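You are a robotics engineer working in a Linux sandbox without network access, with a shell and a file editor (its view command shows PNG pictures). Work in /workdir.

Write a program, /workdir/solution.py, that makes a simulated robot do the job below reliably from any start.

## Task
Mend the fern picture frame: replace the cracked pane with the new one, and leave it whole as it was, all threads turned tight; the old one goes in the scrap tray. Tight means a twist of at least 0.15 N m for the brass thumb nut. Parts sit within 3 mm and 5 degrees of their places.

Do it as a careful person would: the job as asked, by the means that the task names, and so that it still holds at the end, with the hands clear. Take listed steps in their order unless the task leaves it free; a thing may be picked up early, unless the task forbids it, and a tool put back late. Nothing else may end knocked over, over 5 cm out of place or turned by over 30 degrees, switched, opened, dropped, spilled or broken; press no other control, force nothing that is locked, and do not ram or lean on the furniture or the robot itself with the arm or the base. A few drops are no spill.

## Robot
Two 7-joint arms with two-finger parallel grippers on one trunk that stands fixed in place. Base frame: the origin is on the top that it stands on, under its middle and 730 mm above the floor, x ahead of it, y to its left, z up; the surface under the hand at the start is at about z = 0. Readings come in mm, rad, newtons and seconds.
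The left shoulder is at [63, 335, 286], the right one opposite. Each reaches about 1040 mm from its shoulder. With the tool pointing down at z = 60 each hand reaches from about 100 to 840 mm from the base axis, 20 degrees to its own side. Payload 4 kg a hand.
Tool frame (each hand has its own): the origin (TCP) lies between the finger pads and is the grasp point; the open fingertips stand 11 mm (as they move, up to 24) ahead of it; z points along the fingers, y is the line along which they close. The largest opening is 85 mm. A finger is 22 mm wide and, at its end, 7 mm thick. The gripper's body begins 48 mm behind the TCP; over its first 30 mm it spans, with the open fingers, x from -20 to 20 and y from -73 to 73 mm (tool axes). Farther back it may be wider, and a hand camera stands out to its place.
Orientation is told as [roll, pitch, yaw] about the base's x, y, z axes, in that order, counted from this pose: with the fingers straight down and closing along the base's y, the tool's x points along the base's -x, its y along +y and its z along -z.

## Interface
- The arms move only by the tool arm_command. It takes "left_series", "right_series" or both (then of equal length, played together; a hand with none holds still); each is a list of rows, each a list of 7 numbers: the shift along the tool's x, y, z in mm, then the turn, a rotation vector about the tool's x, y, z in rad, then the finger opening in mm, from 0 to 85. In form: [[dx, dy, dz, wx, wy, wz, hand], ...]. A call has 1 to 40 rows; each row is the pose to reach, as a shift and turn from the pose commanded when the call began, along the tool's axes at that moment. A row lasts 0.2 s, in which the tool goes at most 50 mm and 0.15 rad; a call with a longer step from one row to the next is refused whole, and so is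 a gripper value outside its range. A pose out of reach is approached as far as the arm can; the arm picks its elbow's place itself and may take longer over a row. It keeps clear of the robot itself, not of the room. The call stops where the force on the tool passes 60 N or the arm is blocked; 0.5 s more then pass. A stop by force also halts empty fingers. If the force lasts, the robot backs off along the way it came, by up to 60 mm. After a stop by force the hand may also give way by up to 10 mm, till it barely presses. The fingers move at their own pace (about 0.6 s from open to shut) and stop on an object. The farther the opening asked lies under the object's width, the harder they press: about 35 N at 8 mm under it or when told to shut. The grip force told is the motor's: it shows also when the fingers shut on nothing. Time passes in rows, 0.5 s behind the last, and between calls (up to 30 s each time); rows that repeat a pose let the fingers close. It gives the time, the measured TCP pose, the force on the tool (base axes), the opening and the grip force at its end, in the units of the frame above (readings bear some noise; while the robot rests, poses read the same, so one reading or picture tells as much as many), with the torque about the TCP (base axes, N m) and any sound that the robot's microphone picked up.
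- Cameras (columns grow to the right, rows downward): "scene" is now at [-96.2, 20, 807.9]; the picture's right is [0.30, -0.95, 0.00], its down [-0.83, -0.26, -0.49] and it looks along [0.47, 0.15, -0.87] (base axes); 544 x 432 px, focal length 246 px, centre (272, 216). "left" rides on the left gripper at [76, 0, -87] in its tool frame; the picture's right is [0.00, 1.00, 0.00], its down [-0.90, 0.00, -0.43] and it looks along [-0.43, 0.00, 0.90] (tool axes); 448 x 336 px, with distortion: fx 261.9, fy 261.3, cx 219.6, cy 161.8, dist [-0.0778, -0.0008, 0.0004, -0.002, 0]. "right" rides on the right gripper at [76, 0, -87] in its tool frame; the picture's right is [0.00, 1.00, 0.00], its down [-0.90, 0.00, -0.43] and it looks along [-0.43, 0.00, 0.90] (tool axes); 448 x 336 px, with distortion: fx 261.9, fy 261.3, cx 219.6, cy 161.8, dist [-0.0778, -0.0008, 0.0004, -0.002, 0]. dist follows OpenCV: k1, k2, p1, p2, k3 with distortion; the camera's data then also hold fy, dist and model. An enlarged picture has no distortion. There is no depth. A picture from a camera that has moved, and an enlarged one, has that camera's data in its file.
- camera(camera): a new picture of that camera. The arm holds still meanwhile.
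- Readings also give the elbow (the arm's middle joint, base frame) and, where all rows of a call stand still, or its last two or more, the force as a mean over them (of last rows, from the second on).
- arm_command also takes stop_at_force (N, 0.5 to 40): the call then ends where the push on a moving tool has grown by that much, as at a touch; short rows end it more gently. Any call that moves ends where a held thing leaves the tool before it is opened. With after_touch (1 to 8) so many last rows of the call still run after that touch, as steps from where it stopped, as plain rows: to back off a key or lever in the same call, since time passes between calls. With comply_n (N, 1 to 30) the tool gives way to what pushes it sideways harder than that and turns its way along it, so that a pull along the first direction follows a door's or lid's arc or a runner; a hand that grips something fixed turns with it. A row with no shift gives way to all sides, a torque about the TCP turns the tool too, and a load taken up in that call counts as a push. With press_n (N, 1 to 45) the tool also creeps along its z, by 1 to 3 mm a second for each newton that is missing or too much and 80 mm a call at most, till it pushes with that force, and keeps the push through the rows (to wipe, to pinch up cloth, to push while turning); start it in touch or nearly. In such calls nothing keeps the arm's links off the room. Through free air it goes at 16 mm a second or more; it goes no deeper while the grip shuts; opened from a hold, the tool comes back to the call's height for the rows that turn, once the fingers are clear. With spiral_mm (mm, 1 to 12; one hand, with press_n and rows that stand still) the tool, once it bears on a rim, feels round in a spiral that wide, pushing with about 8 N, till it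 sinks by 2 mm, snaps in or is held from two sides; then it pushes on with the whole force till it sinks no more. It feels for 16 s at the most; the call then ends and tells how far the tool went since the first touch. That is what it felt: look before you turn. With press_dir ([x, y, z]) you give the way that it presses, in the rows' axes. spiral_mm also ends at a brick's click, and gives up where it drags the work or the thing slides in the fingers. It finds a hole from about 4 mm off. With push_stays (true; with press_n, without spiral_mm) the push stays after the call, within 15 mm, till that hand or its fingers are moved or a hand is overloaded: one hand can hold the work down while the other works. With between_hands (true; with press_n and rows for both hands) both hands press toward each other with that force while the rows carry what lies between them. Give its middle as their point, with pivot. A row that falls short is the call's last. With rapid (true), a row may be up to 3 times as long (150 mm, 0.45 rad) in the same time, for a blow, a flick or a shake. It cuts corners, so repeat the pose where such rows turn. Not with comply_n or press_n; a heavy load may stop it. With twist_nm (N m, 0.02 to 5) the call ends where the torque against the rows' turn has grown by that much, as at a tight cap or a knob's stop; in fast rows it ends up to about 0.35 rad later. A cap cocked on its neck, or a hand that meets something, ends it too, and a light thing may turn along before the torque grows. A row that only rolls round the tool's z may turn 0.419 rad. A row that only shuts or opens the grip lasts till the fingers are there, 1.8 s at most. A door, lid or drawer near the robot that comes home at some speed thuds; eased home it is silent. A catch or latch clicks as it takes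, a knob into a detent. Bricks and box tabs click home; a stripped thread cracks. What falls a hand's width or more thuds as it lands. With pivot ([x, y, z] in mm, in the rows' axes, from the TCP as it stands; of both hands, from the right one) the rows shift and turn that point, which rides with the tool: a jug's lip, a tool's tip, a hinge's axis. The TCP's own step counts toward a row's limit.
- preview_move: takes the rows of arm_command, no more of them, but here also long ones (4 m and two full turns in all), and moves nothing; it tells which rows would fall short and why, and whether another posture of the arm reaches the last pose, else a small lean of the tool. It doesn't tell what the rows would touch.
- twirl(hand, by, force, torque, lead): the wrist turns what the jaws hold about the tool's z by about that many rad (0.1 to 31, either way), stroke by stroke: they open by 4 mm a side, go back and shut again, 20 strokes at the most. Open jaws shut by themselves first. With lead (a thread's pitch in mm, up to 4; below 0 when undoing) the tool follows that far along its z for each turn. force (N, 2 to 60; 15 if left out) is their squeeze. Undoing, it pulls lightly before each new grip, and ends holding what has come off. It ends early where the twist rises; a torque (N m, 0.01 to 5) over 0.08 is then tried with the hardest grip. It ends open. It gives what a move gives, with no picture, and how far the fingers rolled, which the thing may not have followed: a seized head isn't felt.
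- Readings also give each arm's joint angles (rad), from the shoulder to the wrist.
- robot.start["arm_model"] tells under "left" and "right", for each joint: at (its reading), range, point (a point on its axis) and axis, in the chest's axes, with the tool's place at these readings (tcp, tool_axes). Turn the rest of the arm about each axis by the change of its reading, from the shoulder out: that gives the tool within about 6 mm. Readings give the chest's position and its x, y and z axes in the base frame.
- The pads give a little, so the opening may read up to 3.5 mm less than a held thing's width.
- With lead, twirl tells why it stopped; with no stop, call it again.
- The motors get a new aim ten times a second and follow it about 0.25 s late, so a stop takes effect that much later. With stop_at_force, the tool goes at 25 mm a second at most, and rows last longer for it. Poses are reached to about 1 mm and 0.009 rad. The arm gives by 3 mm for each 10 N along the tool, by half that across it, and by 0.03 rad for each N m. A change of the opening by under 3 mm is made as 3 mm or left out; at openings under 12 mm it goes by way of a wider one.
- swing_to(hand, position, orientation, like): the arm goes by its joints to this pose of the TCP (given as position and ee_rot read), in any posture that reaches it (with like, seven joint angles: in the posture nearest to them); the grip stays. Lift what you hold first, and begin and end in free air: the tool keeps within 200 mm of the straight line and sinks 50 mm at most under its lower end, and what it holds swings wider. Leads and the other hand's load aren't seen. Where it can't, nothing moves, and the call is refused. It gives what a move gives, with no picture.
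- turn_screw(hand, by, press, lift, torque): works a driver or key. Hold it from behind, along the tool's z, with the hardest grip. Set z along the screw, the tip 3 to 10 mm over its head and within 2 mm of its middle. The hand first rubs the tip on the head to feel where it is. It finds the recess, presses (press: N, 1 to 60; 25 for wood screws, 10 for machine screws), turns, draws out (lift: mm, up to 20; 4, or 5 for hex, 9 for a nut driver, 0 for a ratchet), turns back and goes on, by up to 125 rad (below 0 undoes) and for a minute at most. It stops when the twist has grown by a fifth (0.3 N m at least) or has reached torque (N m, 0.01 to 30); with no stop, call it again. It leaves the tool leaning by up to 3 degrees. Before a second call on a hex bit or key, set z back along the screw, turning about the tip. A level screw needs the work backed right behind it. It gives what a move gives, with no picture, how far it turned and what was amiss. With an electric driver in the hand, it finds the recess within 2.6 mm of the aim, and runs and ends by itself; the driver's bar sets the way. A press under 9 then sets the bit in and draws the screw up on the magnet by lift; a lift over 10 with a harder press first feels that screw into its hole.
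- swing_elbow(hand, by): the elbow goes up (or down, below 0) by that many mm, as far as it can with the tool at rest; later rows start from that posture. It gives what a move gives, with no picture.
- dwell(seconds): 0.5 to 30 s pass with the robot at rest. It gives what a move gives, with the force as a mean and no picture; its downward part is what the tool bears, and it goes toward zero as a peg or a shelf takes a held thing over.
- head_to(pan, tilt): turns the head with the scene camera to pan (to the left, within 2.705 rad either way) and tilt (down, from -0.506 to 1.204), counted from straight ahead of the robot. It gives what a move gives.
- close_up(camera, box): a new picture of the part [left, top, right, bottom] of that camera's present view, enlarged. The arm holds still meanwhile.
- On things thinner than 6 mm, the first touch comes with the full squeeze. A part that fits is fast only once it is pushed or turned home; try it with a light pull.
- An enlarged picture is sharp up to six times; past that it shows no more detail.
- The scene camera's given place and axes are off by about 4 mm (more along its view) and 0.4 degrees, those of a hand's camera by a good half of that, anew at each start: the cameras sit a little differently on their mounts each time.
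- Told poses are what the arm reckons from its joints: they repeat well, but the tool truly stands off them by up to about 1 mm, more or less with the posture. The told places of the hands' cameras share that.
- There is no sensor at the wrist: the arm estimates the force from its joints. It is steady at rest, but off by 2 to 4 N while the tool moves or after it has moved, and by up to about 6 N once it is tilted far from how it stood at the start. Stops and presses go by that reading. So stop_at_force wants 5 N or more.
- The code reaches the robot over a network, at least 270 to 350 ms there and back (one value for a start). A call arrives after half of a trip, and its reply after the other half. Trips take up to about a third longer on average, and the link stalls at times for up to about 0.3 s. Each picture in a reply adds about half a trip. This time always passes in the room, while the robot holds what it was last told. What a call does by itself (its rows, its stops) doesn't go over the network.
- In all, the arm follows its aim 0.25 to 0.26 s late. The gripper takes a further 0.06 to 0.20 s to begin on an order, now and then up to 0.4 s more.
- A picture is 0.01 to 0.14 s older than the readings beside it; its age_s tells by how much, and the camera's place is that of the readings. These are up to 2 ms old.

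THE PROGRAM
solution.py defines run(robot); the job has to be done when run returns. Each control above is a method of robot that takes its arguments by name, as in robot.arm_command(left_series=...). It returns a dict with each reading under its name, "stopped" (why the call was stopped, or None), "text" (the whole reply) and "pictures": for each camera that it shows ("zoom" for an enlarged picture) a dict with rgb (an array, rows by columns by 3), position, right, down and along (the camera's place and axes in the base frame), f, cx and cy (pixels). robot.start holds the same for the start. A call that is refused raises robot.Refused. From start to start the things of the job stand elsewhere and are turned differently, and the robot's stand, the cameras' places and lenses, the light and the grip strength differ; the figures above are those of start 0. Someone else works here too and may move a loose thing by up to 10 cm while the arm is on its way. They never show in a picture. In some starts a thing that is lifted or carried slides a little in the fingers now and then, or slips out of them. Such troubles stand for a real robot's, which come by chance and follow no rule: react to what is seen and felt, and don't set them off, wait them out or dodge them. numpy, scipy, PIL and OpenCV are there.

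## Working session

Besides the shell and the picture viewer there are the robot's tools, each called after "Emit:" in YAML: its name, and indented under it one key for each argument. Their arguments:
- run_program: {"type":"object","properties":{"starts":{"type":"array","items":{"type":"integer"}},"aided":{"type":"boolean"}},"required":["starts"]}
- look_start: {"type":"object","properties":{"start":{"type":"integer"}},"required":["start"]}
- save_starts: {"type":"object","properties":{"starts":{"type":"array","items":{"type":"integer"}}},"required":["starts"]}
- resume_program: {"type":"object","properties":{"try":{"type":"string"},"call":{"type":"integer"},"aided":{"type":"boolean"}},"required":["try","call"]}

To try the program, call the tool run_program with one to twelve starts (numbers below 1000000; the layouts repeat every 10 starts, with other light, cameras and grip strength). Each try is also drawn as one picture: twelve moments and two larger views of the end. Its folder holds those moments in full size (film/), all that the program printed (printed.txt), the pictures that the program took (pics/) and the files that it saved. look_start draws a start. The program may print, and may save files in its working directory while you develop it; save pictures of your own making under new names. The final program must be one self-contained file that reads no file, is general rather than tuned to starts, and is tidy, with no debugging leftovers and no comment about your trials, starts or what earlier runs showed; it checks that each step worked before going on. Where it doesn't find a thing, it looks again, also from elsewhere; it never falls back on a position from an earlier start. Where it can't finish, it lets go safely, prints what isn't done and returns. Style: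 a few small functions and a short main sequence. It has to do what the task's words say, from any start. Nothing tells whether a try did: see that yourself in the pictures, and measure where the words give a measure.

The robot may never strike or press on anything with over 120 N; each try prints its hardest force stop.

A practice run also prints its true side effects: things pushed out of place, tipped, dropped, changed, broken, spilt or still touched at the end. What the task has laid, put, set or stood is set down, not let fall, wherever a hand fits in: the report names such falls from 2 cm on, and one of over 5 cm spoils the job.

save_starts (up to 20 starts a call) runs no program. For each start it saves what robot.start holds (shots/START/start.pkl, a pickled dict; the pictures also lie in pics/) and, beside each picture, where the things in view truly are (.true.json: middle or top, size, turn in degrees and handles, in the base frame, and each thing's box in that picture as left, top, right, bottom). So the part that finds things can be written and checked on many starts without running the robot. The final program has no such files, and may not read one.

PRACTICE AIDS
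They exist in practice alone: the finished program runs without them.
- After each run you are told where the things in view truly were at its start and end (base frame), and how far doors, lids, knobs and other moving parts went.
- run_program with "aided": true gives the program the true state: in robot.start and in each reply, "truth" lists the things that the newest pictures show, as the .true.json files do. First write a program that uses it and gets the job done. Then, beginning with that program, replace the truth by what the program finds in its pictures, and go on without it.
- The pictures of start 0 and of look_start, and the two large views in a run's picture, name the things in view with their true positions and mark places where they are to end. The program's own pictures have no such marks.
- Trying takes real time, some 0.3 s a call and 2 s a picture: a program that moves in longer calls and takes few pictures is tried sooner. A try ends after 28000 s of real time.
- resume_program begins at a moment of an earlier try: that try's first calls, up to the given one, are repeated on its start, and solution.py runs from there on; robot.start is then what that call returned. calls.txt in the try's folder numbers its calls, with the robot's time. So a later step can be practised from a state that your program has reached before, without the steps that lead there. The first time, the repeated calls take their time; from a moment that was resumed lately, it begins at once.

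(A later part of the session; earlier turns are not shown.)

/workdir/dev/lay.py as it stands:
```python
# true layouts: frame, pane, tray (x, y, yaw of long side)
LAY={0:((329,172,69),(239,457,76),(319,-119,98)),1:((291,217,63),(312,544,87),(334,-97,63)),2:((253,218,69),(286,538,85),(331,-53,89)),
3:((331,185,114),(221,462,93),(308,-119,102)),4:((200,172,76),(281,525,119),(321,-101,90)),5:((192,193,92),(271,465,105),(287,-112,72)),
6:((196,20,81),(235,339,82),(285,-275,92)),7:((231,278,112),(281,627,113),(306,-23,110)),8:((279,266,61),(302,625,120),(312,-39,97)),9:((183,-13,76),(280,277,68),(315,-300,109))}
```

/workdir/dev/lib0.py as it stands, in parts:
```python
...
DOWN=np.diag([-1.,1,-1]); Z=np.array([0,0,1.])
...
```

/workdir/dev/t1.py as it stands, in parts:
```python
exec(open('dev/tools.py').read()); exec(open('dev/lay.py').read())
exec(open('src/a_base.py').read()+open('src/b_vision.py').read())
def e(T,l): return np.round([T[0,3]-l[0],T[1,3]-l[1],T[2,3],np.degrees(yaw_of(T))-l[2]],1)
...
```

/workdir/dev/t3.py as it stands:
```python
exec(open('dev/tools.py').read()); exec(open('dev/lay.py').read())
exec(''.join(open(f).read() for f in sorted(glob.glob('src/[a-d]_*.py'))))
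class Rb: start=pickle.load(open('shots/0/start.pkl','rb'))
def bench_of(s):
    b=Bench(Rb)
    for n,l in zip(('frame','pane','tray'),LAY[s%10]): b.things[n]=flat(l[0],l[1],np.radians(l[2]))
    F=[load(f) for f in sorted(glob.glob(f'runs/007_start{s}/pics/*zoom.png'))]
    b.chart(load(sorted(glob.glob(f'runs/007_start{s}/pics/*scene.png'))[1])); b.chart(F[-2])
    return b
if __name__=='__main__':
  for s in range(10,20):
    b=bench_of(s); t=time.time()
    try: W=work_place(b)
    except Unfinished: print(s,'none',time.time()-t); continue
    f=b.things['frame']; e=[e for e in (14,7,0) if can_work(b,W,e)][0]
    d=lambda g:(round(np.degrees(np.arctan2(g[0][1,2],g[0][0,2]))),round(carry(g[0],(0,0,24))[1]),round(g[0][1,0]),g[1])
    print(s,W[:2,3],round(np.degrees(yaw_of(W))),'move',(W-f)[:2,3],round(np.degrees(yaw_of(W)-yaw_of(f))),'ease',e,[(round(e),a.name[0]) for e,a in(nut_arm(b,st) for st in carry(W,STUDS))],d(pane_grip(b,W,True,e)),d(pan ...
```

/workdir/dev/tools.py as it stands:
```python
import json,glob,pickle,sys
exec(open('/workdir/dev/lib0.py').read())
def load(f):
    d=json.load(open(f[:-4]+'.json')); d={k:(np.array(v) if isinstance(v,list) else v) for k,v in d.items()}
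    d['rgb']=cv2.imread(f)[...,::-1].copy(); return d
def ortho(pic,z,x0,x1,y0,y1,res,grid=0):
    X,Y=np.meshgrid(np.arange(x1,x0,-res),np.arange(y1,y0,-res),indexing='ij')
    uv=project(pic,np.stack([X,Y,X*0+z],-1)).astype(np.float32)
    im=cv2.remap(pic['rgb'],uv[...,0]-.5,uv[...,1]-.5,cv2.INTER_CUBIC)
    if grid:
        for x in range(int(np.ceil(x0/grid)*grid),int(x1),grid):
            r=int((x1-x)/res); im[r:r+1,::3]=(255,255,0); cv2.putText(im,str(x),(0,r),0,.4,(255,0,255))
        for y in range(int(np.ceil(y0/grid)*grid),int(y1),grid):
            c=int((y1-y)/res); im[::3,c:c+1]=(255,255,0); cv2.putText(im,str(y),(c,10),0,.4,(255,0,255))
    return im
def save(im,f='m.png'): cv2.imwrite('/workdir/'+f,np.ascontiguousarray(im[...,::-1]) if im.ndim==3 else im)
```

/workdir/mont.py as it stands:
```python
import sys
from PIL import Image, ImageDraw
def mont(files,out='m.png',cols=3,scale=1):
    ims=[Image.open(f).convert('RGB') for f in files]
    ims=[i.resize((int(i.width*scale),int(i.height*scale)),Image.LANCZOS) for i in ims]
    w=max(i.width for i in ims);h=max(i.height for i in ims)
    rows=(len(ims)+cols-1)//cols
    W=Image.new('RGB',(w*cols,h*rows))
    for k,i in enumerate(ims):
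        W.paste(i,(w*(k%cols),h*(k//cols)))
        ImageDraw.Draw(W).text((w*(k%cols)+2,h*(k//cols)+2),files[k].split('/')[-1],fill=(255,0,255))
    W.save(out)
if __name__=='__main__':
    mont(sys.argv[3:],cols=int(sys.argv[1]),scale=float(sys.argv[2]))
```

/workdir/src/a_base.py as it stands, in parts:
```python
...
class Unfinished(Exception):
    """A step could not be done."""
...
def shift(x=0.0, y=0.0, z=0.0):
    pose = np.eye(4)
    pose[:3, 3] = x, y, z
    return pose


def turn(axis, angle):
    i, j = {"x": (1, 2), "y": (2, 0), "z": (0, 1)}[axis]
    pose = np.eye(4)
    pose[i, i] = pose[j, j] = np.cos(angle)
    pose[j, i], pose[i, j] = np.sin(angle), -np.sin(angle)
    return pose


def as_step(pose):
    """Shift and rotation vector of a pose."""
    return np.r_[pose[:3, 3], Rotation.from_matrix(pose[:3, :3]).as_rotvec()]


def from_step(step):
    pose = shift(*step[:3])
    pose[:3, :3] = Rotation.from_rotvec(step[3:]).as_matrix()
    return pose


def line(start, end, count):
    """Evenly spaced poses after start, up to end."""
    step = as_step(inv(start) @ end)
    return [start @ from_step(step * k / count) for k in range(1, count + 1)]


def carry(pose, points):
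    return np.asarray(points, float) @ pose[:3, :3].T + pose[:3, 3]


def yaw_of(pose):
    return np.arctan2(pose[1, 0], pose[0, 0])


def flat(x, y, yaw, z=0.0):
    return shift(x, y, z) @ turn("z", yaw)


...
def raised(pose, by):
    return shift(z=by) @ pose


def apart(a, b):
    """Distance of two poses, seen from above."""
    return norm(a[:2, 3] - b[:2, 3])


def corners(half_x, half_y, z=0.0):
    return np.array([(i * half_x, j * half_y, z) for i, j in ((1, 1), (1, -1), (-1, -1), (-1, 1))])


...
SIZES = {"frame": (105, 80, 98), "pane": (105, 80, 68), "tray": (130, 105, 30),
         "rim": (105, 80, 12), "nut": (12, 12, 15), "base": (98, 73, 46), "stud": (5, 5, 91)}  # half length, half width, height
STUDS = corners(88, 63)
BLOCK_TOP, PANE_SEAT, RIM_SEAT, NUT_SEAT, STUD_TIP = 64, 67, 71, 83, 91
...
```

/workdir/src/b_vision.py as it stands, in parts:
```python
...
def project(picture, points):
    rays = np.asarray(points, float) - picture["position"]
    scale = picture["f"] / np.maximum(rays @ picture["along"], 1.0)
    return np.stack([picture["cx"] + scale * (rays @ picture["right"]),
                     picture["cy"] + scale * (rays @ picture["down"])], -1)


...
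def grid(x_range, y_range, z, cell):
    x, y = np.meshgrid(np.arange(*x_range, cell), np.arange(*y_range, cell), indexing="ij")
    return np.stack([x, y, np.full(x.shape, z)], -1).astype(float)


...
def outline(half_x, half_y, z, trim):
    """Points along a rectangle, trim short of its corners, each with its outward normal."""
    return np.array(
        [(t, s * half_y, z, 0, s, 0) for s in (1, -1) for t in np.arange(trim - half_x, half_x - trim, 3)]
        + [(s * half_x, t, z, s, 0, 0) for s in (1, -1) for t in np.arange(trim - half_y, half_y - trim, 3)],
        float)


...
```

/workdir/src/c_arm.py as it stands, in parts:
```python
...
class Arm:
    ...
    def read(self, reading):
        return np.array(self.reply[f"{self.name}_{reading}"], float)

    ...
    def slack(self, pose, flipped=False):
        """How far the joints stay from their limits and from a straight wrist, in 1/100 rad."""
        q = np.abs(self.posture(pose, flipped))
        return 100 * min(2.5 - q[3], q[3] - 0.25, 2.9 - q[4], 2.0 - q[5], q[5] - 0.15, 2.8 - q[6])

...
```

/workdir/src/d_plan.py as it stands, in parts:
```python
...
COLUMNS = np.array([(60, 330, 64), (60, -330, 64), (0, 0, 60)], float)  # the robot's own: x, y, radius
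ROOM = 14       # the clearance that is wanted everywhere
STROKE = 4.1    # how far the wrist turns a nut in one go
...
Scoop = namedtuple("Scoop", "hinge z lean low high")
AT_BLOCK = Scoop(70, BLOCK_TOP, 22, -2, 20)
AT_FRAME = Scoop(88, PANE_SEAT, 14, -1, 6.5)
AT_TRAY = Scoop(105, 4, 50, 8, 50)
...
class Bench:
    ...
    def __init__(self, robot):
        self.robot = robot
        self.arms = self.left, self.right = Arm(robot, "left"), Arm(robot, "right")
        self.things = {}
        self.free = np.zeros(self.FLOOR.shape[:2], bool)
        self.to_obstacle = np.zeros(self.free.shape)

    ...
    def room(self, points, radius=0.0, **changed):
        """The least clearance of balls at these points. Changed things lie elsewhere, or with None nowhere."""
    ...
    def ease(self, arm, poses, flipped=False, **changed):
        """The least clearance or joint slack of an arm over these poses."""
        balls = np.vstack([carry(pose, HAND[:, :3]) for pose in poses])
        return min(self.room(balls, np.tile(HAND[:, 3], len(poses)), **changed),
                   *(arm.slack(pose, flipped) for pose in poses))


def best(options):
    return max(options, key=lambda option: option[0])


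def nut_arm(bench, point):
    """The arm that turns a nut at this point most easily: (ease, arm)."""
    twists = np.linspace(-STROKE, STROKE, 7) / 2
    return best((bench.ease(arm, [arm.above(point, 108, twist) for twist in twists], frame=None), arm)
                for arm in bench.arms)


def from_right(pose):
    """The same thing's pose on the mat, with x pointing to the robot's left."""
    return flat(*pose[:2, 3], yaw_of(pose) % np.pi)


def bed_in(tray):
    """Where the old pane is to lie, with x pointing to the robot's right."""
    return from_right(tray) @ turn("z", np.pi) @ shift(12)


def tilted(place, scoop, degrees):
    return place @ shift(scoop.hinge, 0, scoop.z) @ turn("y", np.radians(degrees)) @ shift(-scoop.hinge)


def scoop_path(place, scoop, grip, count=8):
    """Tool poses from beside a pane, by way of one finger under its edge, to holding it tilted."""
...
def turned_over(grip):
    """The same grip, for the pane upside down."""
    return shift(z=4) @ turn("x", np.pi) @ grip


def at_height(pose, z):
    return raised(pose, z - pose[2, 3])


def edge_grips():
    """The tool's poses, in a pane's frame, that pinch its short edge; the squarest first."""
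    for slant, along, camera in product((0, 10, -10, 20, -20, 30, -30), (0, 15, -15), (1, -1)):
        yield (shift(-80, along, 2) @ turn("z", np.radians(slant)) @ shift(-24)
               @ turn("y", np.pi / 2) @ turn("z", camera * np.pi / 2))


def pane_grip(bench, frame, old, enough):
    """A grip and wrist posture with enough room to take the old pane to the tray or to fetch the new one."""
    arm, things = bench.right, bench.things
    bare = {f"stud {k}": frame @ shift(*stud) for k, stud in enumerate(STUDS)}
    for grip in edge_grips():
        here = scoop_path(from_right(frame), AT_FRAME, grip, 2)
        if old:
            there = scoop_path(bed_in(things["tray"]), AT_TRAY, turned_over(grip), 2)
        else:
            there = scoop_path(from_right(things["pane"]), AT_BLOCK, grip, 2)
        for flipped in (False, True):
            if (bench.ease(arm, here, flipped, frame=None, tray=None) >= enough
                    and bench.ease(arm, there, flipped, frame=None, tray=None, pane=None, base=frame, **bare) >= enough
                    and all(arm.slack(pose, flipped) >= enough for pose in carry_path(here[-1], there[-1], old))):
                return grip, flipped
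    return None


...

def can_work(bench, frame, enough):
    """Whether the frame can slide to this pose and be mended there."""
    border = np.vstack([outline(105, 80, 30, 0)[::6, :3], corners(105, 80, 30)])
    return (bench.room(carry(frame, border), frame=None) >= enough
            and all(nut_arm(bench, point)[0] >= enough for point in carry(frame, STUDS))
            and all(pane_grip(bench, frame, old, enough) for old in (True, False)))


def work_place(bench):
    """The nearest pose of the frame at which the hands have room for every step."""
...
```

```bash
cd /workdir; python - <<'EOF'
p='src/d_plan.py'; s=open(p).read()
s=s.replace("Scoop(70, BLOCK_TOP, 22, -2, 20)","Scoop(70, BLOCK_TOP, 36, -1, 22)")
a=s.index("def pane_grip("); b=s.index("def can_work(")
s=s[:a]+'''def way_to_tray(frame, tray, grip):
    """Tool poses that swing the old pane down under the hand, and on till it leans in the tray."""
    return [raised(tilted(frame, AT_FRAME, AT_FRAME.high), 150) @ grip,
            *(raised(tilted(bed_in(tray), AT_TRAY, tilt), z) @ turned_over(grip) for tilt, z in ((90, 135), (70, 60)))]


def way_to_frame(frame, pane, grip):
    return [raised(tilted(pane, AT_BLOCK, AT_BLOCK.high), 65) @ grip,
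            raised(tilted(frame, AT_FRAME, AT_BLOCK.high), 60) @ grip]


def pane_grip(bench, frame, old, enough):
    """A grip and wrist posture with enough room to take the old pane to the tray or to fetch the new one."""
    arm, tray, pane, frame = bench.right, bench.things["tray"], from_right(bench.things["pane"]), from_right(frame)
    bare = {f"stud {k}": frame @ shift(*stud) for k, stud in enumerate(STUDS)}
    for grip, flipped in product(edge_grips(), (False, True)):
        if bench.ease(arm, scoop_path(frame, AT_FRAME, grip, 2), flipped, frame=None, tray=None) < enough:
            continue
        if old:
            way, end = way_to_tray(frame, tray, grip), scoop_path(bed_in(tray), AT_TRAY, turned_over(grip), 3)
        else:
            way, end = way_to_frame(frame, pane, grip), scoop_path(pane, AT_BLOCK, grip, 3)
        if (bench.ease(arm, end, flipped, frame=None, tray=None, pane=None, base=frame, **bare) >= enough
                and all(arm.slack(pose, flipped) >= enough for pose in way + line(*way[:2], 6))):
            return grip, flipped
    return None


'''+s[b:]
open(p,'w').write(s)
p='src/c_arm.py'; s=open(p).read()
s=s.replace("return 100 * min(2.5","return 300 * min(2.5").replace("in 1/100 rad","at the hand's length")
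open(p,'w').write(s)
EOF
timeout 550 python dev/t3.py
```

```text
10 [329. 187.] 79 move [ 0. 15.] 10 ease 14 [(29, 'r'), (30, 'l'), (40, 'r'), (97, 'r')] (10, 0, -1, False) (10, 0, -1, False) 0.4s
11 [306. 232.] 93 move [15. 15.] 30 ease 14 [(24, 'r'), (75, 'l'), (63, 'r'), (84, 'r')] (0, 15, -1, False) (0, 0, 1, False) 2.9s
12 [343. 263.] 79 move [90. 45.] 10 ease 14 [(20, 'l'), (22, 'l'), (35, 'r'), (89, 'r')] (0, 0, -1, False) (0, 15, 1, False) 3.5s
13 [316. 215.] 94 move [-15.  30.] -20 ease 14 [(35, 'r'), (57, 'l'), (25, 'l'), (103, 'r')] (0, 0, -1, False) (-10, 15, -1, True) 0.8s
14 [305. 202.] 96 move [105.  30.] 20 ease 14 [(22, 'r'), (88, 'r'), (35, 'r'), (76, 'r')] (0, -15, -1, False) (0, 0, 1, True) 3.5s
15 [327. 178.] 102 move [135. -15.] 10 ease 14 [(44, 'r'), (72, 'l'), (15, 'r'), (62, 'l')] (0, -15, -1, False) (0, 0, 1, False) 3.7s
16 [226.  35.] 101 move [30. 15.] 20 ease 14 [(34, 'r'), (64, 'r'), (44, 'l'), (40, 'r')] (10, 0, -1, False) (10, 0, 1, False) 0.8s
17 [321. 293.] 72 move [90. 15.] -40 ease 14 [(18, 'l'), (30, 'l'), (34, 'r'), (41, 'r')] (10, 0, -1, False) (-10, -15, 1, True) 0.8s
18 [339. 281.] 81 move [60. 15.] 20 ease 14 [(16, 'l'), (16, 'l'), (28, 'r'), (79, 'r')] (0, 0, -1, False) (-10, 15, 1, True) 1.3s
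19 [333.   2.] 86 move [150.  15.] 10 ease 14 [(40, 'l'), (39, 'r'), (29, 'r'), (86, 'r')] (10, 15, -1, False) (20, 15, 1, False) 8.2s
```

```bash
cd /workdir; ls runs/00[2-6]*/pics/*.png | grep -v 000_; cat dev/e3.py | head -60; python mont.py 4 1 $(ls runs/00[3-6]*/pics/*.png | grep -v 000_ | head -12)
```

```text
runs/002_start5/pics/001_zoom.png
runs/002_start5/pics/002_zoom.png
runs/002_start5/pics/003_zoom.png
runs/002_start5/pics/004_zoom.png
runs/002_start5/pics/005_zoom.png
runs/002_start5/pics/006_zoom.png
runs/002_start5/pics/007_zoom.png
runs/003_start0/pics/007_right.png
runs/003_start0/pics/008_zoom.png
runs/003_start0/pics/010_right.png
runs/003_start0/pics/011_zoom.png
runs/003_start0/pics/014_right.png
runs/003_start0/pics/015_zoom.png
runs/003_start0/pics/017_right.png
runs/003_start0/pics/018_zoom.png
runs/003_start0/pics/021_right.png
runs/003_start0/pics/022_zoom.png
runs/003_start0/pics/023_zoom.png
runs/003_start0/pics/028_right.png
runs/003_start0/pics/037_right.png
runs/003_start0/pics/040_scene.png
runs/003_start0/pics/041_zoom.png
runs/005_start0/pics/008_left.png
runs/005_start0/pics/009_zoom.png
runs/005_start0/pics/010_zoom.png
runs/005_start0/pics/012_left.png
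runs/005_start0/pics/013_zoom.png
runs/005_start0/pics/014_zoom.png
runs/005_start0/pics/017_left.png
runs/005_start0/pics/018_zoom.png
runs/005_start0/pics/019_zoom.png
runs/005_start0/pics/022_left.png
runs/005_start0/pics/023_zoom.png
runs/005_start0/pics/024_zoom.png
runs/005_start0/pics/030_left.png
runs/005_start0/pics/031_zoom.png
runs/005_start0/pics/039_left.png
runs/005_start0/pics/042_left.png
runs/005_start0/pics/045_left.png
runs/006_start0/pics/059_scene.png
runs/006_start0/pics/060_zoom.png
runs/006_start0/pics/061_right.png
runs/006_start0/pics/062_zoom.png
def run(robot):
    b=Bot(robot); h='left'
    T=robot.start['truth']
    f=[t for t in T if t['name']=='fern picture'][0]
    c=V(*f['centre'][:2],0); A=rz(np.radians(f['yaw']+90))
    sw(b,'right',V(400,-250,330),rz(np.pi)@DOWN)
    n=c+A@V(-63,-88,0)
    R=rz(np.pi-.88)@DOWN
    sw(b,h,n+V(0,0,200),R)
    b.move(h,n+V(0,0,140),R,g=40)
    def err(): print('   err',b.pose(h)[0]-b.aim[h][0])
    err()
    for k in range(3):
        b.move(h); err()
    b.call('dwell',seconds=2); err()
    for d in (.3,.3,.3,.3,-.3,-.3,-.3,-.3):
        b.shift(h,[0,d,0],quiet=True); err()
    b.move(h,n+V(0,0,108),R,step=8,hold=2); err()
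    def nut(): print('   ',[(t['centre'],t['yaw'],t['tilt']) for t in truth(b.last,'brass thumb nut') if np.linalg.norm(V(*t['centre'][:2])-n[:2])<40])
    S=4.0
    b.play(h,[[0,0,0,0,0,S/2*k/5,32] for k in range(1,6)]); err()
    for s in range(16):
        b.play(h,[[0,0,0,0,0,0,14]]+[[0,0,-S/6.283*k/10,0,0,-S*k/10,14] for k in range(1,11)]); err(); nut()
        if s>=7:
            r=b.shift(h,[0,0,2.5],hold=2); nut()
            if r['left_ft_force'][2]>-3: break
            b.shift(h,[0,0,-2.5],quiet=True)
        b.play(h,[[0,0,0,0,0,0,32]]+[[0,0,0,0,0,S*k/10,32] for k in range(1,11)],quiet=s>1)
    b.shift(h,[0,0,30],stop_at_force=8); nut()
    p=b.pic('scene'); b.zoom_at('scene',p,n+V(0,0,90))
    p=b.pic('right'); b.zoom_at('right',p,n+V(0,0,100))
```

View /workdir/m.png

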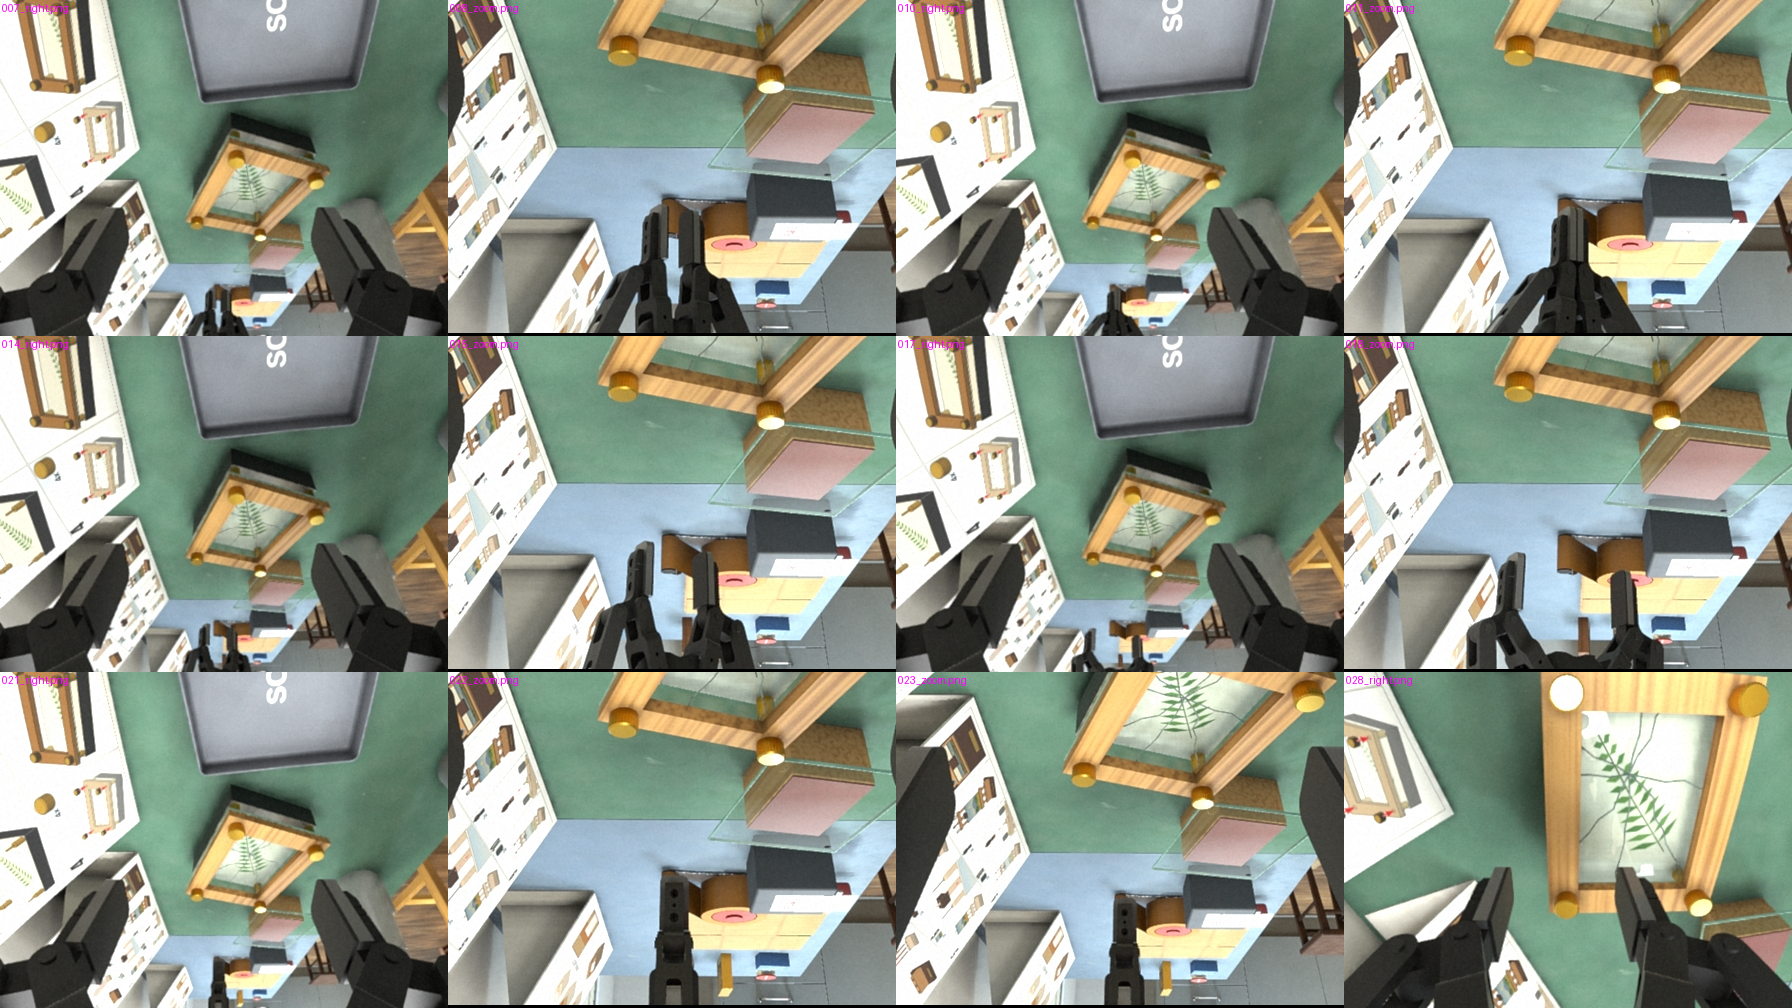

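```bash
cd /workdir; python mont.py 4 0.9 runs/005_start0/pics/{009,010,014,024,031}_zoom.png runs/005_start0/pics/030_left.png runs/006_start0/pics/{060,062}_zoom.png
```

```text
(no output)
```

View /workdir/m.png

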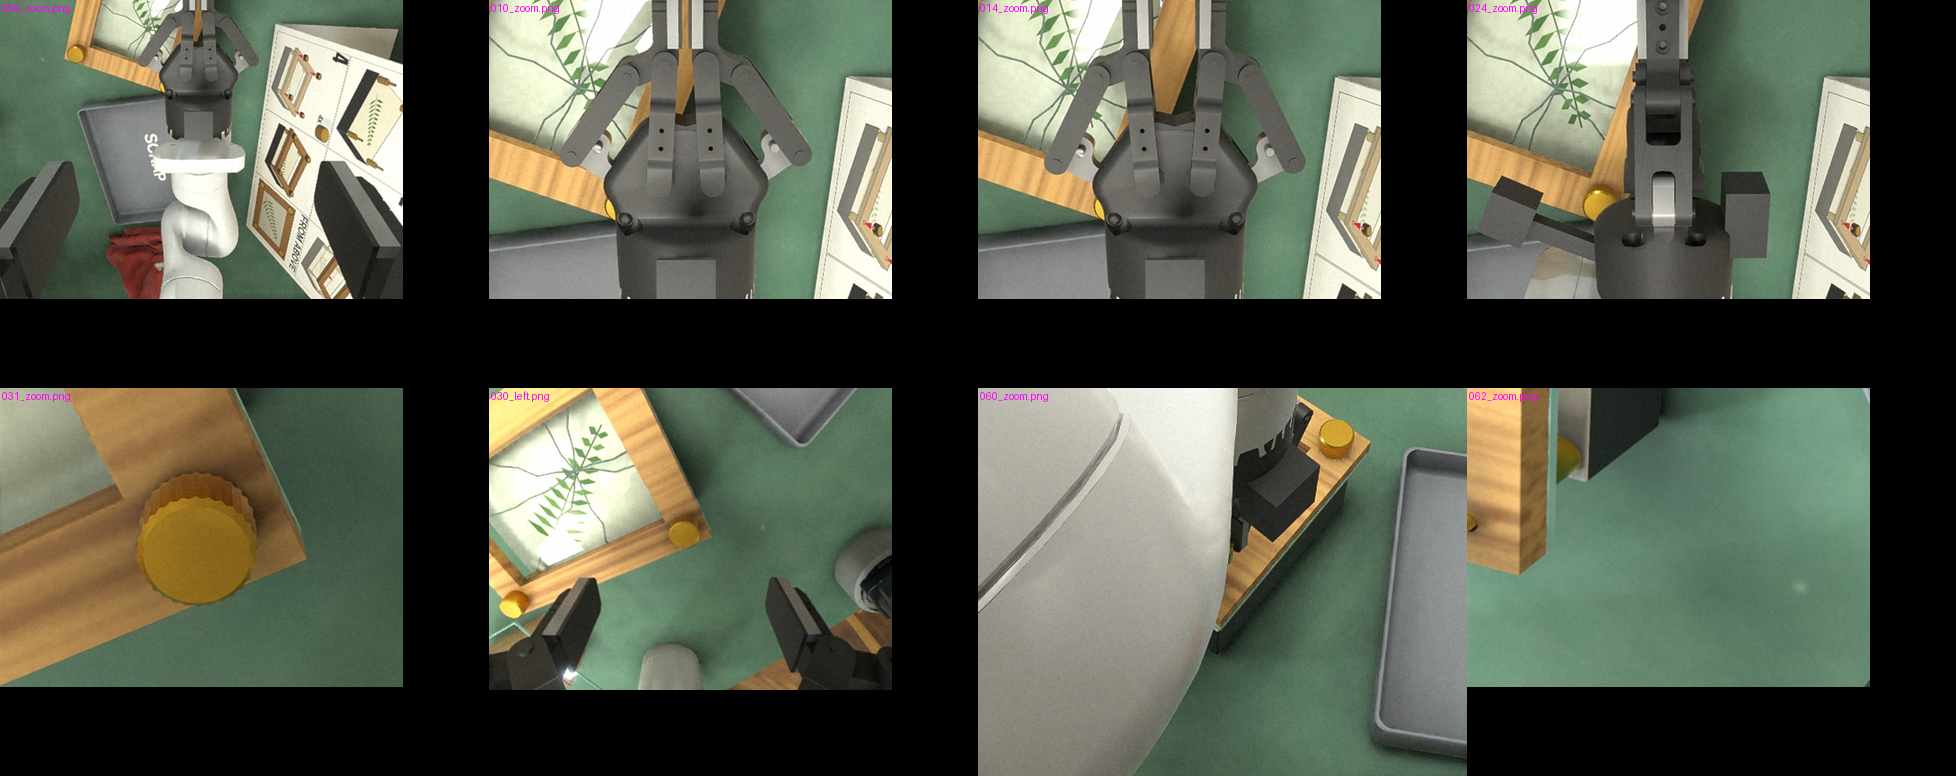

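```bash
cd /workdir; cat > src/c_arm.py <<'EOF'


# ---------------------------------------------------------------- the arms

class Arm:
    """One arm with its hand camera. Keeps the commanded pose, since rows count from it."""
    CLEAR = 160  # at this height the fingers pass over every thing of the job

    def __init__(self, robot, name, resting_place):
        self.robot, self.name, self.side = robot, name, 1 if name == "left" else -1
        self.reply = robot.start
        self.shoulder = np.array([60, 330 * self.side, 286])
        self.rest = self.above(resting_place, 400)
        self.aim, self.opening = self.pose, 85
        self.lens, self.lens_pose, self.lens_error = robot.start["pictures"][name], self.pose, None

    def read(self, reading):
        return np.array(self.reply[f"{self.name}_{reading}"], float)

    @property
    def pose(self):
        pose = shift(*self.read("position"))
        pose[:3, :3] = Rotation.from_euler("xyz", self.read("ee_rot")).as_matrix()
        return pose @ turn("y", np.pi)

    def above(self, point, z, twist=0.0):
        """Fingers down over a point, the wrist twisted that far from the middle of its range."""
        x, y = point[:2] - self.shoulder[:2]
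        return flat(*point[:2], np.arctan2(y, x) + twist, z) @ DOWN

    def twist(self, pose):
        return -yaw_of(inv(self.above(pose[:3, 3], 0)) @ pose)

    def viewing(self, point, distance, twist=0.0):
        """Fingers pointing at a point from a distance, as upright as the arm reaches."""
        for lean in np.arange(0, 0.7, 0.05):
            pose = self.above(point, point[2]) @ turn("y", lean) @ shift(z=-distance) @ turn("z", -twist)
            if self.posture(pose)[3] > 0.45:
                break
        return pose

    def posture(self, pose, flipped=False):
        """Joint angles that reach a pose with the elbow up and the wrist bent one way or the other."""
        upper, fore, hand = 421, 314, 310
        wrist = carry(pose, (0, 0, -hand)) - self.shoulder
        heading = np.arctan2(wrist[1], wrist[0])
        elbow = np.arccos(np.clip((wrist @ wrist - upper ** 2 - fore ** 2) / (2 * upper * fore), -1, 1))
        lean = np.arctan2(norm(wrist[:2]), wrist[2]) - np.arctan2(fore * np.sin(elbow), upper + fore * np.cos(elbow))
        rest = turn("y", -lean - elbow) @ turn("z", -heading) @ pose
        way = -1 if flipped else 1
        return np.array([-self.side * heading, lean, 0, elbow,
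                         self.side * np.arctan2(way * rest[1, 2], way * rest[0, 2]),
                         way * np.arccos(np.clip(rest[2, 2], -1, 1)),
                         self.side * np.arctan2(-way * rest[2, 1], way * rest[2, 0])])

    def slack(self, pose, flipped=False):
        """How far the joints stay from their limits and from a straight wrist, at the hand's length."""
        q = np.abs(self.posture(pose, flipped))
        return 300 * min(2.5 - q[3], q[3] - 0.4, 2.9 - q[4], 2.0 - q[5], q[5] - 0.2, 2.8 - q[6])

    def swing(self, target, flipped=False):
        angles = Rotation.from_matrix((target @ turn("y", np.pi))[:3, :3]).as_euler("xyz")
        self.reply = self.robot.swing_to(hand=self.name, position=target[:3, 3].tolist(),
                                         orientation=angles.tolist(), like=self.posture(target, flipped).tolist())
        self.aim = self.pose if self.reply["stopped"] else target

    def play(self, rows, **guards):
        """Run rows as they are; tells whether they ran without a stop."""
        rows = np.array(rows, float)
        self.reply = self.robot.arm_command(**{f"{self.name}_series": rows.tolist()}, **guards)
        self.aim, self.opening = self.aim @ from_step(rows[-1, :6]), rows[-1, 6]
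        ran = not self.reply["stopped"] and "out of reach" not in self.reply["text"]
        if not ran or "press_n" in guards:
            self.aim = self.pose
        return ran

    def follow(self, poses, openings, **guards):
        """Pass through poses, one a row."""
        rows = list(zip(poses, np.broadcast_to(openings, len(poses))))
        return all(self.play([[*as_step(inv(self.aim) @ pose), opening] for pose, opening in rows[k:k + 40]], **guards)
                   for k in range(0, len(rows), 40))

    def move(self, *targets, opening=None, stride=40, **guards):
        """Go straight from pose to pose, stride mm a row."""
        poses = [self.aim]
        for target in targets:
            step = as_step(inv(poses[-1]) @ target)
            poses += line(poses[-1], target, 1 + int(max(norm(step[:3]), 300 * norm(step[3:])) / stride))
        return self.follow(poses[1:], self.opening if opening is None else opening, **guards)

    def travel(self, target, **how):
        """Go over the things to a pose with the fingers down, the wrist turning within its range."""
        start, end = (at_height(pose, max(pose[2, 3], self.CLEAR)) for pose in (self.aim, target))
        middle = (start + end)[:3, 3] / 2
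        halfway = self.above(middle, middle[2], (self.twist(start) + self.twist(end)) / 2)
        around = [halfway] if abs(self.twist(end) - self.twist(start)) > 1.5 else []
        if not self.move(start, *around, end, target, **how):
            raise Unfinished(f"the {self.name} arm did not get through")

    def rise(self, by, **how):
        return self.move(raised(self.aim, by), **how)

    def grip(self, opening):
        """Drive the fingers; tells where they stopped."""
        self.move(self.aim, opening=opening)
        return self.read("grip_width")

    def look(self, point=None, zoom=1.0):
        """A picture without distortion, enlarged about a point."""
        seen_as = None if point is None else carry(self.lens_pose @ inv(self.pose), point)
        picture = close_up(self.robot, self.name, self.lens, seen_as, zoom)
        if self.lens_error is not None:
            picture["position"] = picture["position"] - self.pose[:3, :3] @ self.lens_error
        return picture


def close_up(robot, camera, view, point, zoom):
    size = np.array(view["rgb"].shape[1::-1])
    half = size / zoom / 2
    middle = np.clip(size / 2 if point is None else project(view, point), half, size - half)
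    box = np.r_[middle - half, middle + half].round().astype(int).tolist()
    return robot.close_up(camera=camera, box=box)["pictures"]["zoom"]
EOF
cat runs/006_start0/printed.txt | cut -c1-330 | tail -32; grep -h "out of reach" runs/*/printed.txt | cut -c150-700 | head -3
```

```text
arm_command left {} t 55.5 [237.1, 111.8, 109.8] [0.002, -0.004, -2.018] [-2.2, 0.1, 0.8] [0.05, 0.23, -0.03] 22.4 31.2 [1.869, 0.668, 1.454, 2.346, -0.883, 0.929, -0.939] None []
   err [-1.55 -0.62 -0.11]
    [([237.0, 112.0, 92.0], -138.0, 0)]
arm_command left {} t 63.1 [238.3, 110.7, 109.8] [0.006, -0.003, -2.014] [-2.9, 0.1, 1.4] [0.13, 0.16, 0.03] 22.4 33.2 [1.869, 0.665, 1.447, 2.344, -0.883, 0.92, -0.951] None []
   err [-0.35 -1.72 -0.75]
    [([238.0, 111.0, 93.0], 87.0, 0)]
arm_command left {} t 71.1 [237.4, 112.2, 111.1] [0.0, -0.004, -2.019] [-1.6, 2.0, 1.3] [0.22, 0.06, -0.12] 22.4 34.5 [1.871, 0.663, 1.456, 2.344, -0.876, 0.927, -0.946] None []
   err [-1.25 -0.22 -0.08]
    [([237.0, 113.0, 94.0], -45.0, 0)]
arm_command left {} t 79.9 [237.8, 111.1, 110.6] [0.0, -0.003, -2.018] [-1.9, 0.0, 1.7] [-0.04, 0.04, 0.0] 22.4 32.7 [1.869, 0.665, 1.45, 2.342, -0.876, 0.927, -0.949] None []
   err [-0.85 -1.32 -1.22]
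    [([238.0, 112.0, 94.0], 177.0, 0)]
arm_command left {} t 87.7 [237.8, 110.9, 112.4] [0.002, -0.009, -2.019] [-2.9, -0.1, 1.4] [0.0, 0.27, -0.09] 22.4 33.7 [1.871, 0.658, 1.456, 2.342, -0.874, 0.929, -0.948] None []
   err [-0.85 -1.52 -0.06]
    [([238.0, 112.0, 95.0], 45.0, 0)]
arm_command left {} t 96.0 [237.3, 111.9, 112.4] [0.0, 0.0, -2.019] [-1.4, 0.5, 0.7] [0.06, 0.01, -0.08] 22.4 33.1 [1.874, 0.658, 1.454, 2.34, -0.864, 0.925, -0.96] None []
   err [-1.35 -0.52 -0.69]
    [([237.0, 112.0, 96.0], -92.0, 0)]
arm_command left {} t 97.3 [238.4, 112.0, 113.4] [-0.003, -0.003, -2.019] [-2.3, -1.3, -5.6] [0.14, -0.02, 0.0] 22.4 33.3 [1.871, 0.653, 1.454, 2.337, -0.857, 0.929, -0.962] None []
    [([238.0, 112.0, 97.0], -92.0, 0)]
arm_command left {} t 106.8 [237.8, 110.7, 113.2] [0.005, -0.009, -2.019] [-4.0, -1.0, 0.4] [0.07, 0.18, -0.05] 22.4 34.2 [1.874, 0.648, 1.452, 2.342, -0.867, 0.92, -0.956] None []
   err [-0.85 -1.72 -0.53]
    [([238.0, 112.0, 96.0], 135.0, 0)]
arm_command left {} t 108.2 [237.8, 111.7, 114.1] [-0.002, -0.009, -2.018] [-1.8, -1.3, -3.4] [-0.1, 0.18, -0.07] 22.4 33.0 [1.871, 0.648, 1.454, 2.339, -0.859, 0.927, -0.962] None []
    [([238.0, 113.0, 97.0], 135.0, 0)]
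arm_command left {} t 117.8 [239.1, 111.3, 114.0] [0.002, -0.004, -2.02] [1.0, -1.9, 1.3] [0.04, 0.14, -0.03] 22.4 32.2 [1.871, 0.651, 1.452, 2.337, -0.859, 0.925, -0.963] None []
   err [ 0.45 -1.12 -0.37]
    [([239.0, 111.0, 98.0], -3.0, 1)]
arm_command left {} t 119.2 [238.9, 112.2, 116.5] [-0.002, -0.003, -2.021] [0.7, 0.2, -0.1] [0.11, 0.1, -0.12] 22.4 32.6 [1.874, 0.646, 1.459, 2.332, -0.846, 0.932, -0.97] None []
    [([239.0, 112.0, 100.0], -3.0, 0)]
arm_command left {'stop_at_force': 8} t 121.1 [238.5, 112.9, 146.3] [-0.002, -0.003, -2.021] [0.1, -0.2, -0.2] [0.11, -0.04, -0.07] 22.4 32.8 [1.963, 0.599, 1.573, 2.288, -0.737, 1.0, -1.054] None []
    [([238.0, 113.0, 130.0], -3.0, 0)]
857, 1.52, -3.063] None ['left hand out of reach, approached as far as the arm can: row 10 (row 10: the arm would meet the other arm; short by 0.0 mm and 0.14 rad)', "left joints allow a turn about the tool's z of: [6.283, 0.0]"]
```

```bash
cd /workdir; python - <<'EOF'
p='src/a_base.py'; s=open(p).read()
s=s.replace('def apart(a, b):','def at_height(pose, z):\n    return raised(pose, z - pose[2, 3])\n\n\ndef apart(a, b):')
open(p,'w').write(s)
p='src/d_plan.py'; s=open(p).read()
s=s.replace('''def at_height(pose, z):
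    return raised(pose, z - pose[2, 3])


''','')
s=s.replace('Arm(robot, "left"), Arm(robot, "right")','Arm(robot, "left", (60, 680)), Arm(robot, "right", (380, -300))')
s+='''

def bar_grip(bench, places, z, **changed):
    """The easiest hold on a bar of the rim, lying at height z, at all these places: (ease, arm, grip)."""
    grips = [flat(x, y, yaw + np.pi / 2 * (x != 0), 26) @ DOWN
             for (x, y), yaw in product(((0, 66), (0, -66), (91, 0), (-91, 0)), (0, np.pi))]
    return best((min(bench.ease(arm, [at_height(place, height) @ grip for place, height in zip(places, z)], **changed),
                     ROOM if grip[0, 3] else 3 * ROOM), arm, grip) for arm, grip in product(bench.arms[::-1], grips))


def spots_around(point, step):
    spots = grid((60, 600), (-500, 800), 0, step).reshape(-1, 3)
    return spots[np.argsort(norm(spots - point, axis=1))]


def rim_place(bench):
    """The nearest pose on the free mat to which a hand can take the rim."""
    frame = bench.things["frame"]
    for enough, (x, y, _), degrees in product((ROOM, 5), spots_around(frame[:3, 3], 20), (0, 30, -30, 60, -60, 90, -90)):
        place = flat(x, y, yaw_of(frame) + np.radians(degrees))
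        if (bench.room(carry(place, BORDER), rim=None) >= enough
                and bar_grip(bench, (frame, place), (RIM_SEAT + 25, 0), rim=None)[0] >= enough):
            return place
    raise Unfinished("there is no room to lay the rim down")


def nut_place(bench, arm, near):
    """The nearest point on the free mat at which this arm can stand a nut."""
    for point in spots_around(near, 10):
        if bench.room(point[None], 32) >= ROOM and bench.ease(arm, [arm.above(point, z) for z in (26, 160)]) >= ROOM:
            return point
    raise Unfinished("there is no room to stand a nut")
'''
s=s.replace('''    border = np.vstack([outline(105, 80, 30, 0)[::6, :3], corners(105, 80, 30)])
''','').replace("carry(frame, border)","carry(frame, BORDER)")
s=s.replace("ROOM = 14 ","BORDER = np.vstack([outline(105, 80, 0, 0)[::6, :3], corners(105, 80)])  # of the frame and of its rim\nROOM = 14 ")
open(p,'w').write(s)
EOF
cat > dev/t5.py <<'EOF'
__name__='x'
exec(open('dev/t3.py').read())
ims=[]
for s in range(10,20):
    b=bench_of(s); t=time.time(); home=b.things['frame']; W=work_place(b)
    e,arm,g=bar_grip(b,(home,W),(71,71),frame=None)
    b.things['frame']=W
    try: R=rim_place(b)
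    except Unfinished: print(s,'no rim place'); continue
    e2,arm2,g2=bar_grip(b,(W,R),(96,0))
    b.things['rim']=R
    for k,p in enumerate(carry(W,STUDS)):
        b.things[f'nut {k}']=shift(*nut_place(b,nut_arm(b,p)[1],p))
    print(s,'drag',round(e),arm.name,g[:2,3],'rim',R[:2,3],round(np.degrees(yaw_of(R)-yaw_of(W))),round(e2),arm2.name,g2[:2,3],'%.1fs'%(time.time()-t),flush=True)
    im=cv2.cvtColor(cv2.resize(((b.to_obstacle>0)*200).astype(np.uint8),None,fx=2,fy=2),cv2.COLOR_GRAY2RGB)
    for n,T in [*b.things.items(),('frame',home)]:
        c=carry(T,corners(*SIZES[n.split()[0]][:2])); cv2.polylines(im,[((c-b.FLOOR[0,0])[:,1::-1]/2).astype(np.int32)],True,(255,0,0) if n=='rim' else (0,160,0) if T is home else (0,0,255))
    ims.append(im[::-1,::-1][:,50:650])
ims+=ims[:12-len(ims)]
save(np.vstack([np.hstack(ims[k:k+3]) for k in (0,3,6,9)]))
EOF
timeout 550 python dev/t5.py
```

```text
10 no rim place
11 no rim place
12 no rim place
13 no rim place
14 no rim place
15 no rim place
16 no rim place
17 no rim place
18 no rim place
19 no rim placeTraceback (most recent call last):
  File "/workdir/dev/t5.py", line 20, in <module>
    save(np.vstack([np.hstack(ims[k:k+3]) for k in (0,3,6,9)]))
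                    ~~~~~~~~~^^^^^^^^^^^^
    return _nx.concatenate(arrs, 1, dtype=dtype, casting=casting)
           ~~~~~~~~~~~~~~~^^^^^^^^^^^^^^^^^^^^^^^^^^^^^^^^^^^^^^^
ValueError: need at least one array to concatenate
```

View /workdir/m.png

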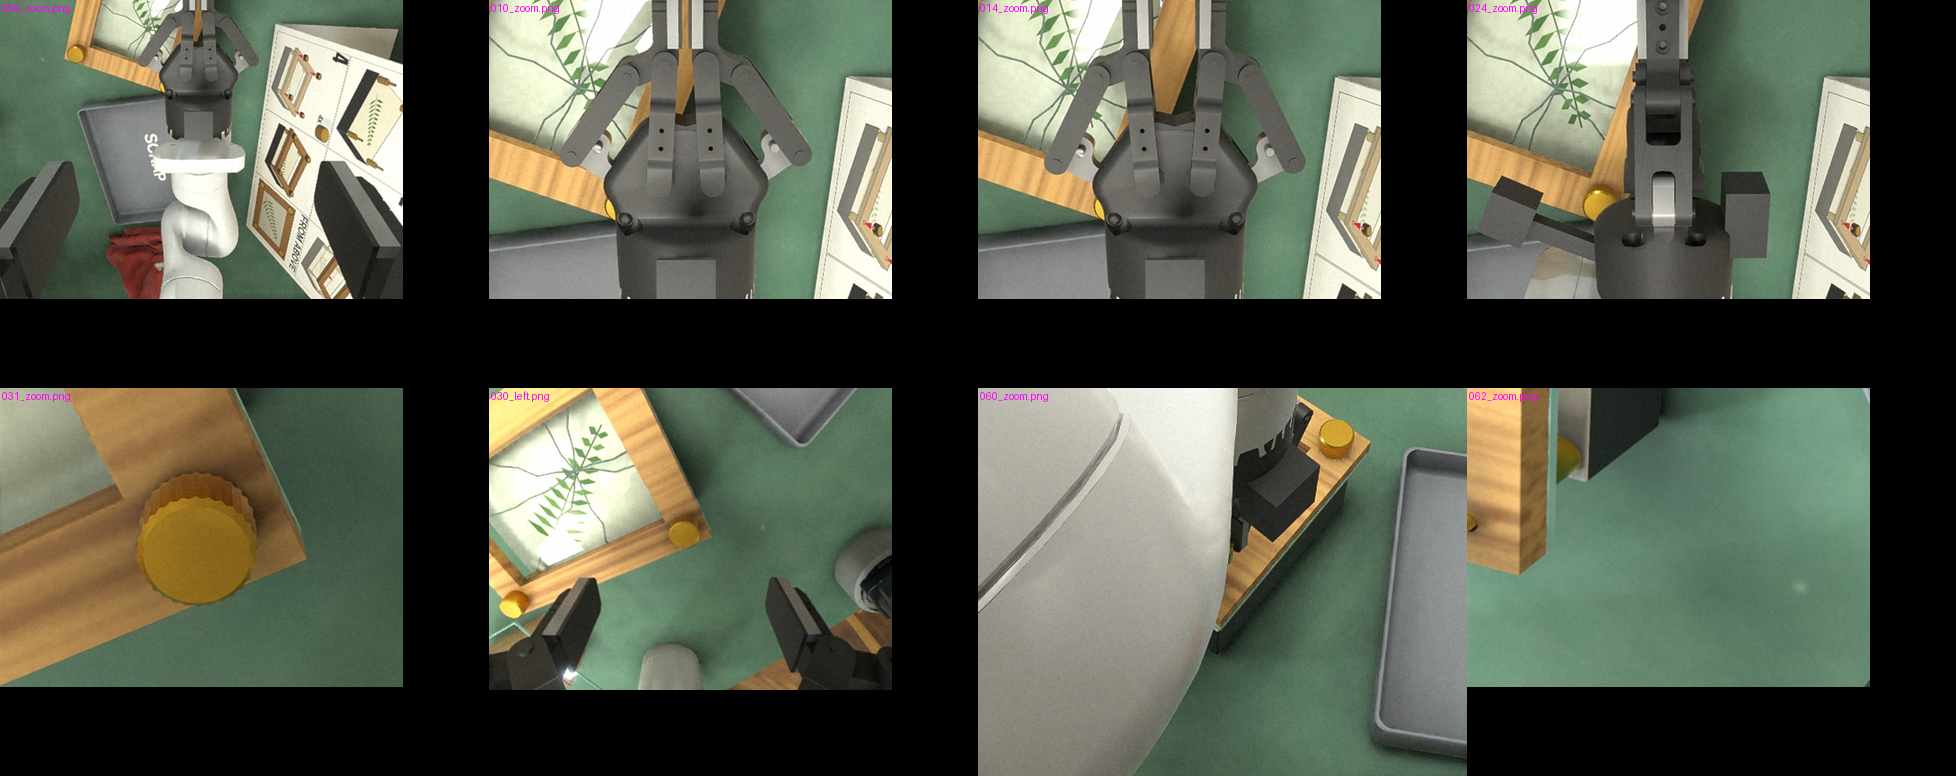

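```bash
cd /workdir; python - <<'EOF'
p='src/d_plan.py'; s=open(p).read()
a=s.index("def bar_grip("); b=s.index("def spots_around(")
s=s[:a]+'''def bar_grip(bench, start, end, **changed):
    """The easiest hold on a bar to take the rim from one pose to another: (ease, arm, grip)."""
    options = []
    for arm, (x, y), yaw in product(bench.arms, ((0, 66), (0, -66), (91, 0), (-91, 0)), (0, np.pi)):
        grip = flat(x, y, yaw + (np.pi / 2 if x else 0), 26) @ DOWN
        ease = min(bench.ease(arm, [start @ grip], frame=None, rim=None),
                   bench.ease(arm, [end @ grip], rim=None, **changed))
        options.append((min(ease, ROOM) if x else ease, arm, grip))
    return best(options)


'''+s[b:]
s=s.replace("bar_grip(bench, (frame, place), (RIM_SEAT + 25, 0), rim=None)","bar_grip(bench, raised(frame, RIM_SEAT), place)")
open(p,'w').write(s)
p='dev/t5.py'; s=open(p).read()
s=s.replace("bar_grip(b,(home,W),(71,71),frame=None)","bar_grip(b,raised(home,71),raised(W,71),frame=None)").replace("bar_grip(b,(W,R),(96,0))","bar_grip(b,raised(W,71),R)")
open(p,'w').write(s)
EOF
timeout 550 python dev/t5.py
```

```text
10 drag 111 right [ 0. 66.] rim [100. 140.] 90 15 right [  0. -66.] 4.1s
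11 drag 95 right [  0. -66.] rim [120. 120.] 30 14 left [-91.   0.] 4.7s
12 drag 62 right [  0. -66.] rim [100. 160.] 90 14 right [-91.   0.] 5.4s
13 drag 84 left [  0. -66.] rim [120. 160.] -270 20 right [ 0. 66.] 3.6s
14 drag 101 right [  0. -66.] rim [ 80. 140.] 60 20 right [  0. -66.] 5.6s
15 drag 57 right [  0. -66.] rim [120. 180.] -270 34 right [ 0. 66.] 4.4s
16 drag 96 right [  0. -66.] rim [380. 120.] 0 14 left [91.  0.] 3.5s
17 drag 30 right [  0. -66.] rim [ 80. 580.] 30 14 left [91.  0.] 1.7s
18 drag 35 left [  0. -66.] rim [120. 180.] -60 25 right [  0. -66.] 3.4sTraceback (most recent call last):
  File "/workdir/dev/t5.py", line 13, in <module>
    b.things[f'nut {k}']=shift(*nut_place(b,nut_arm(b,p)[1],p))
                                ~~~~~~~~~^^^^^^^^^^^^^^^^^^^^^
  File "<string>", line 512, in nut_place
x.Unfinished: there is no room to stand a nut
```

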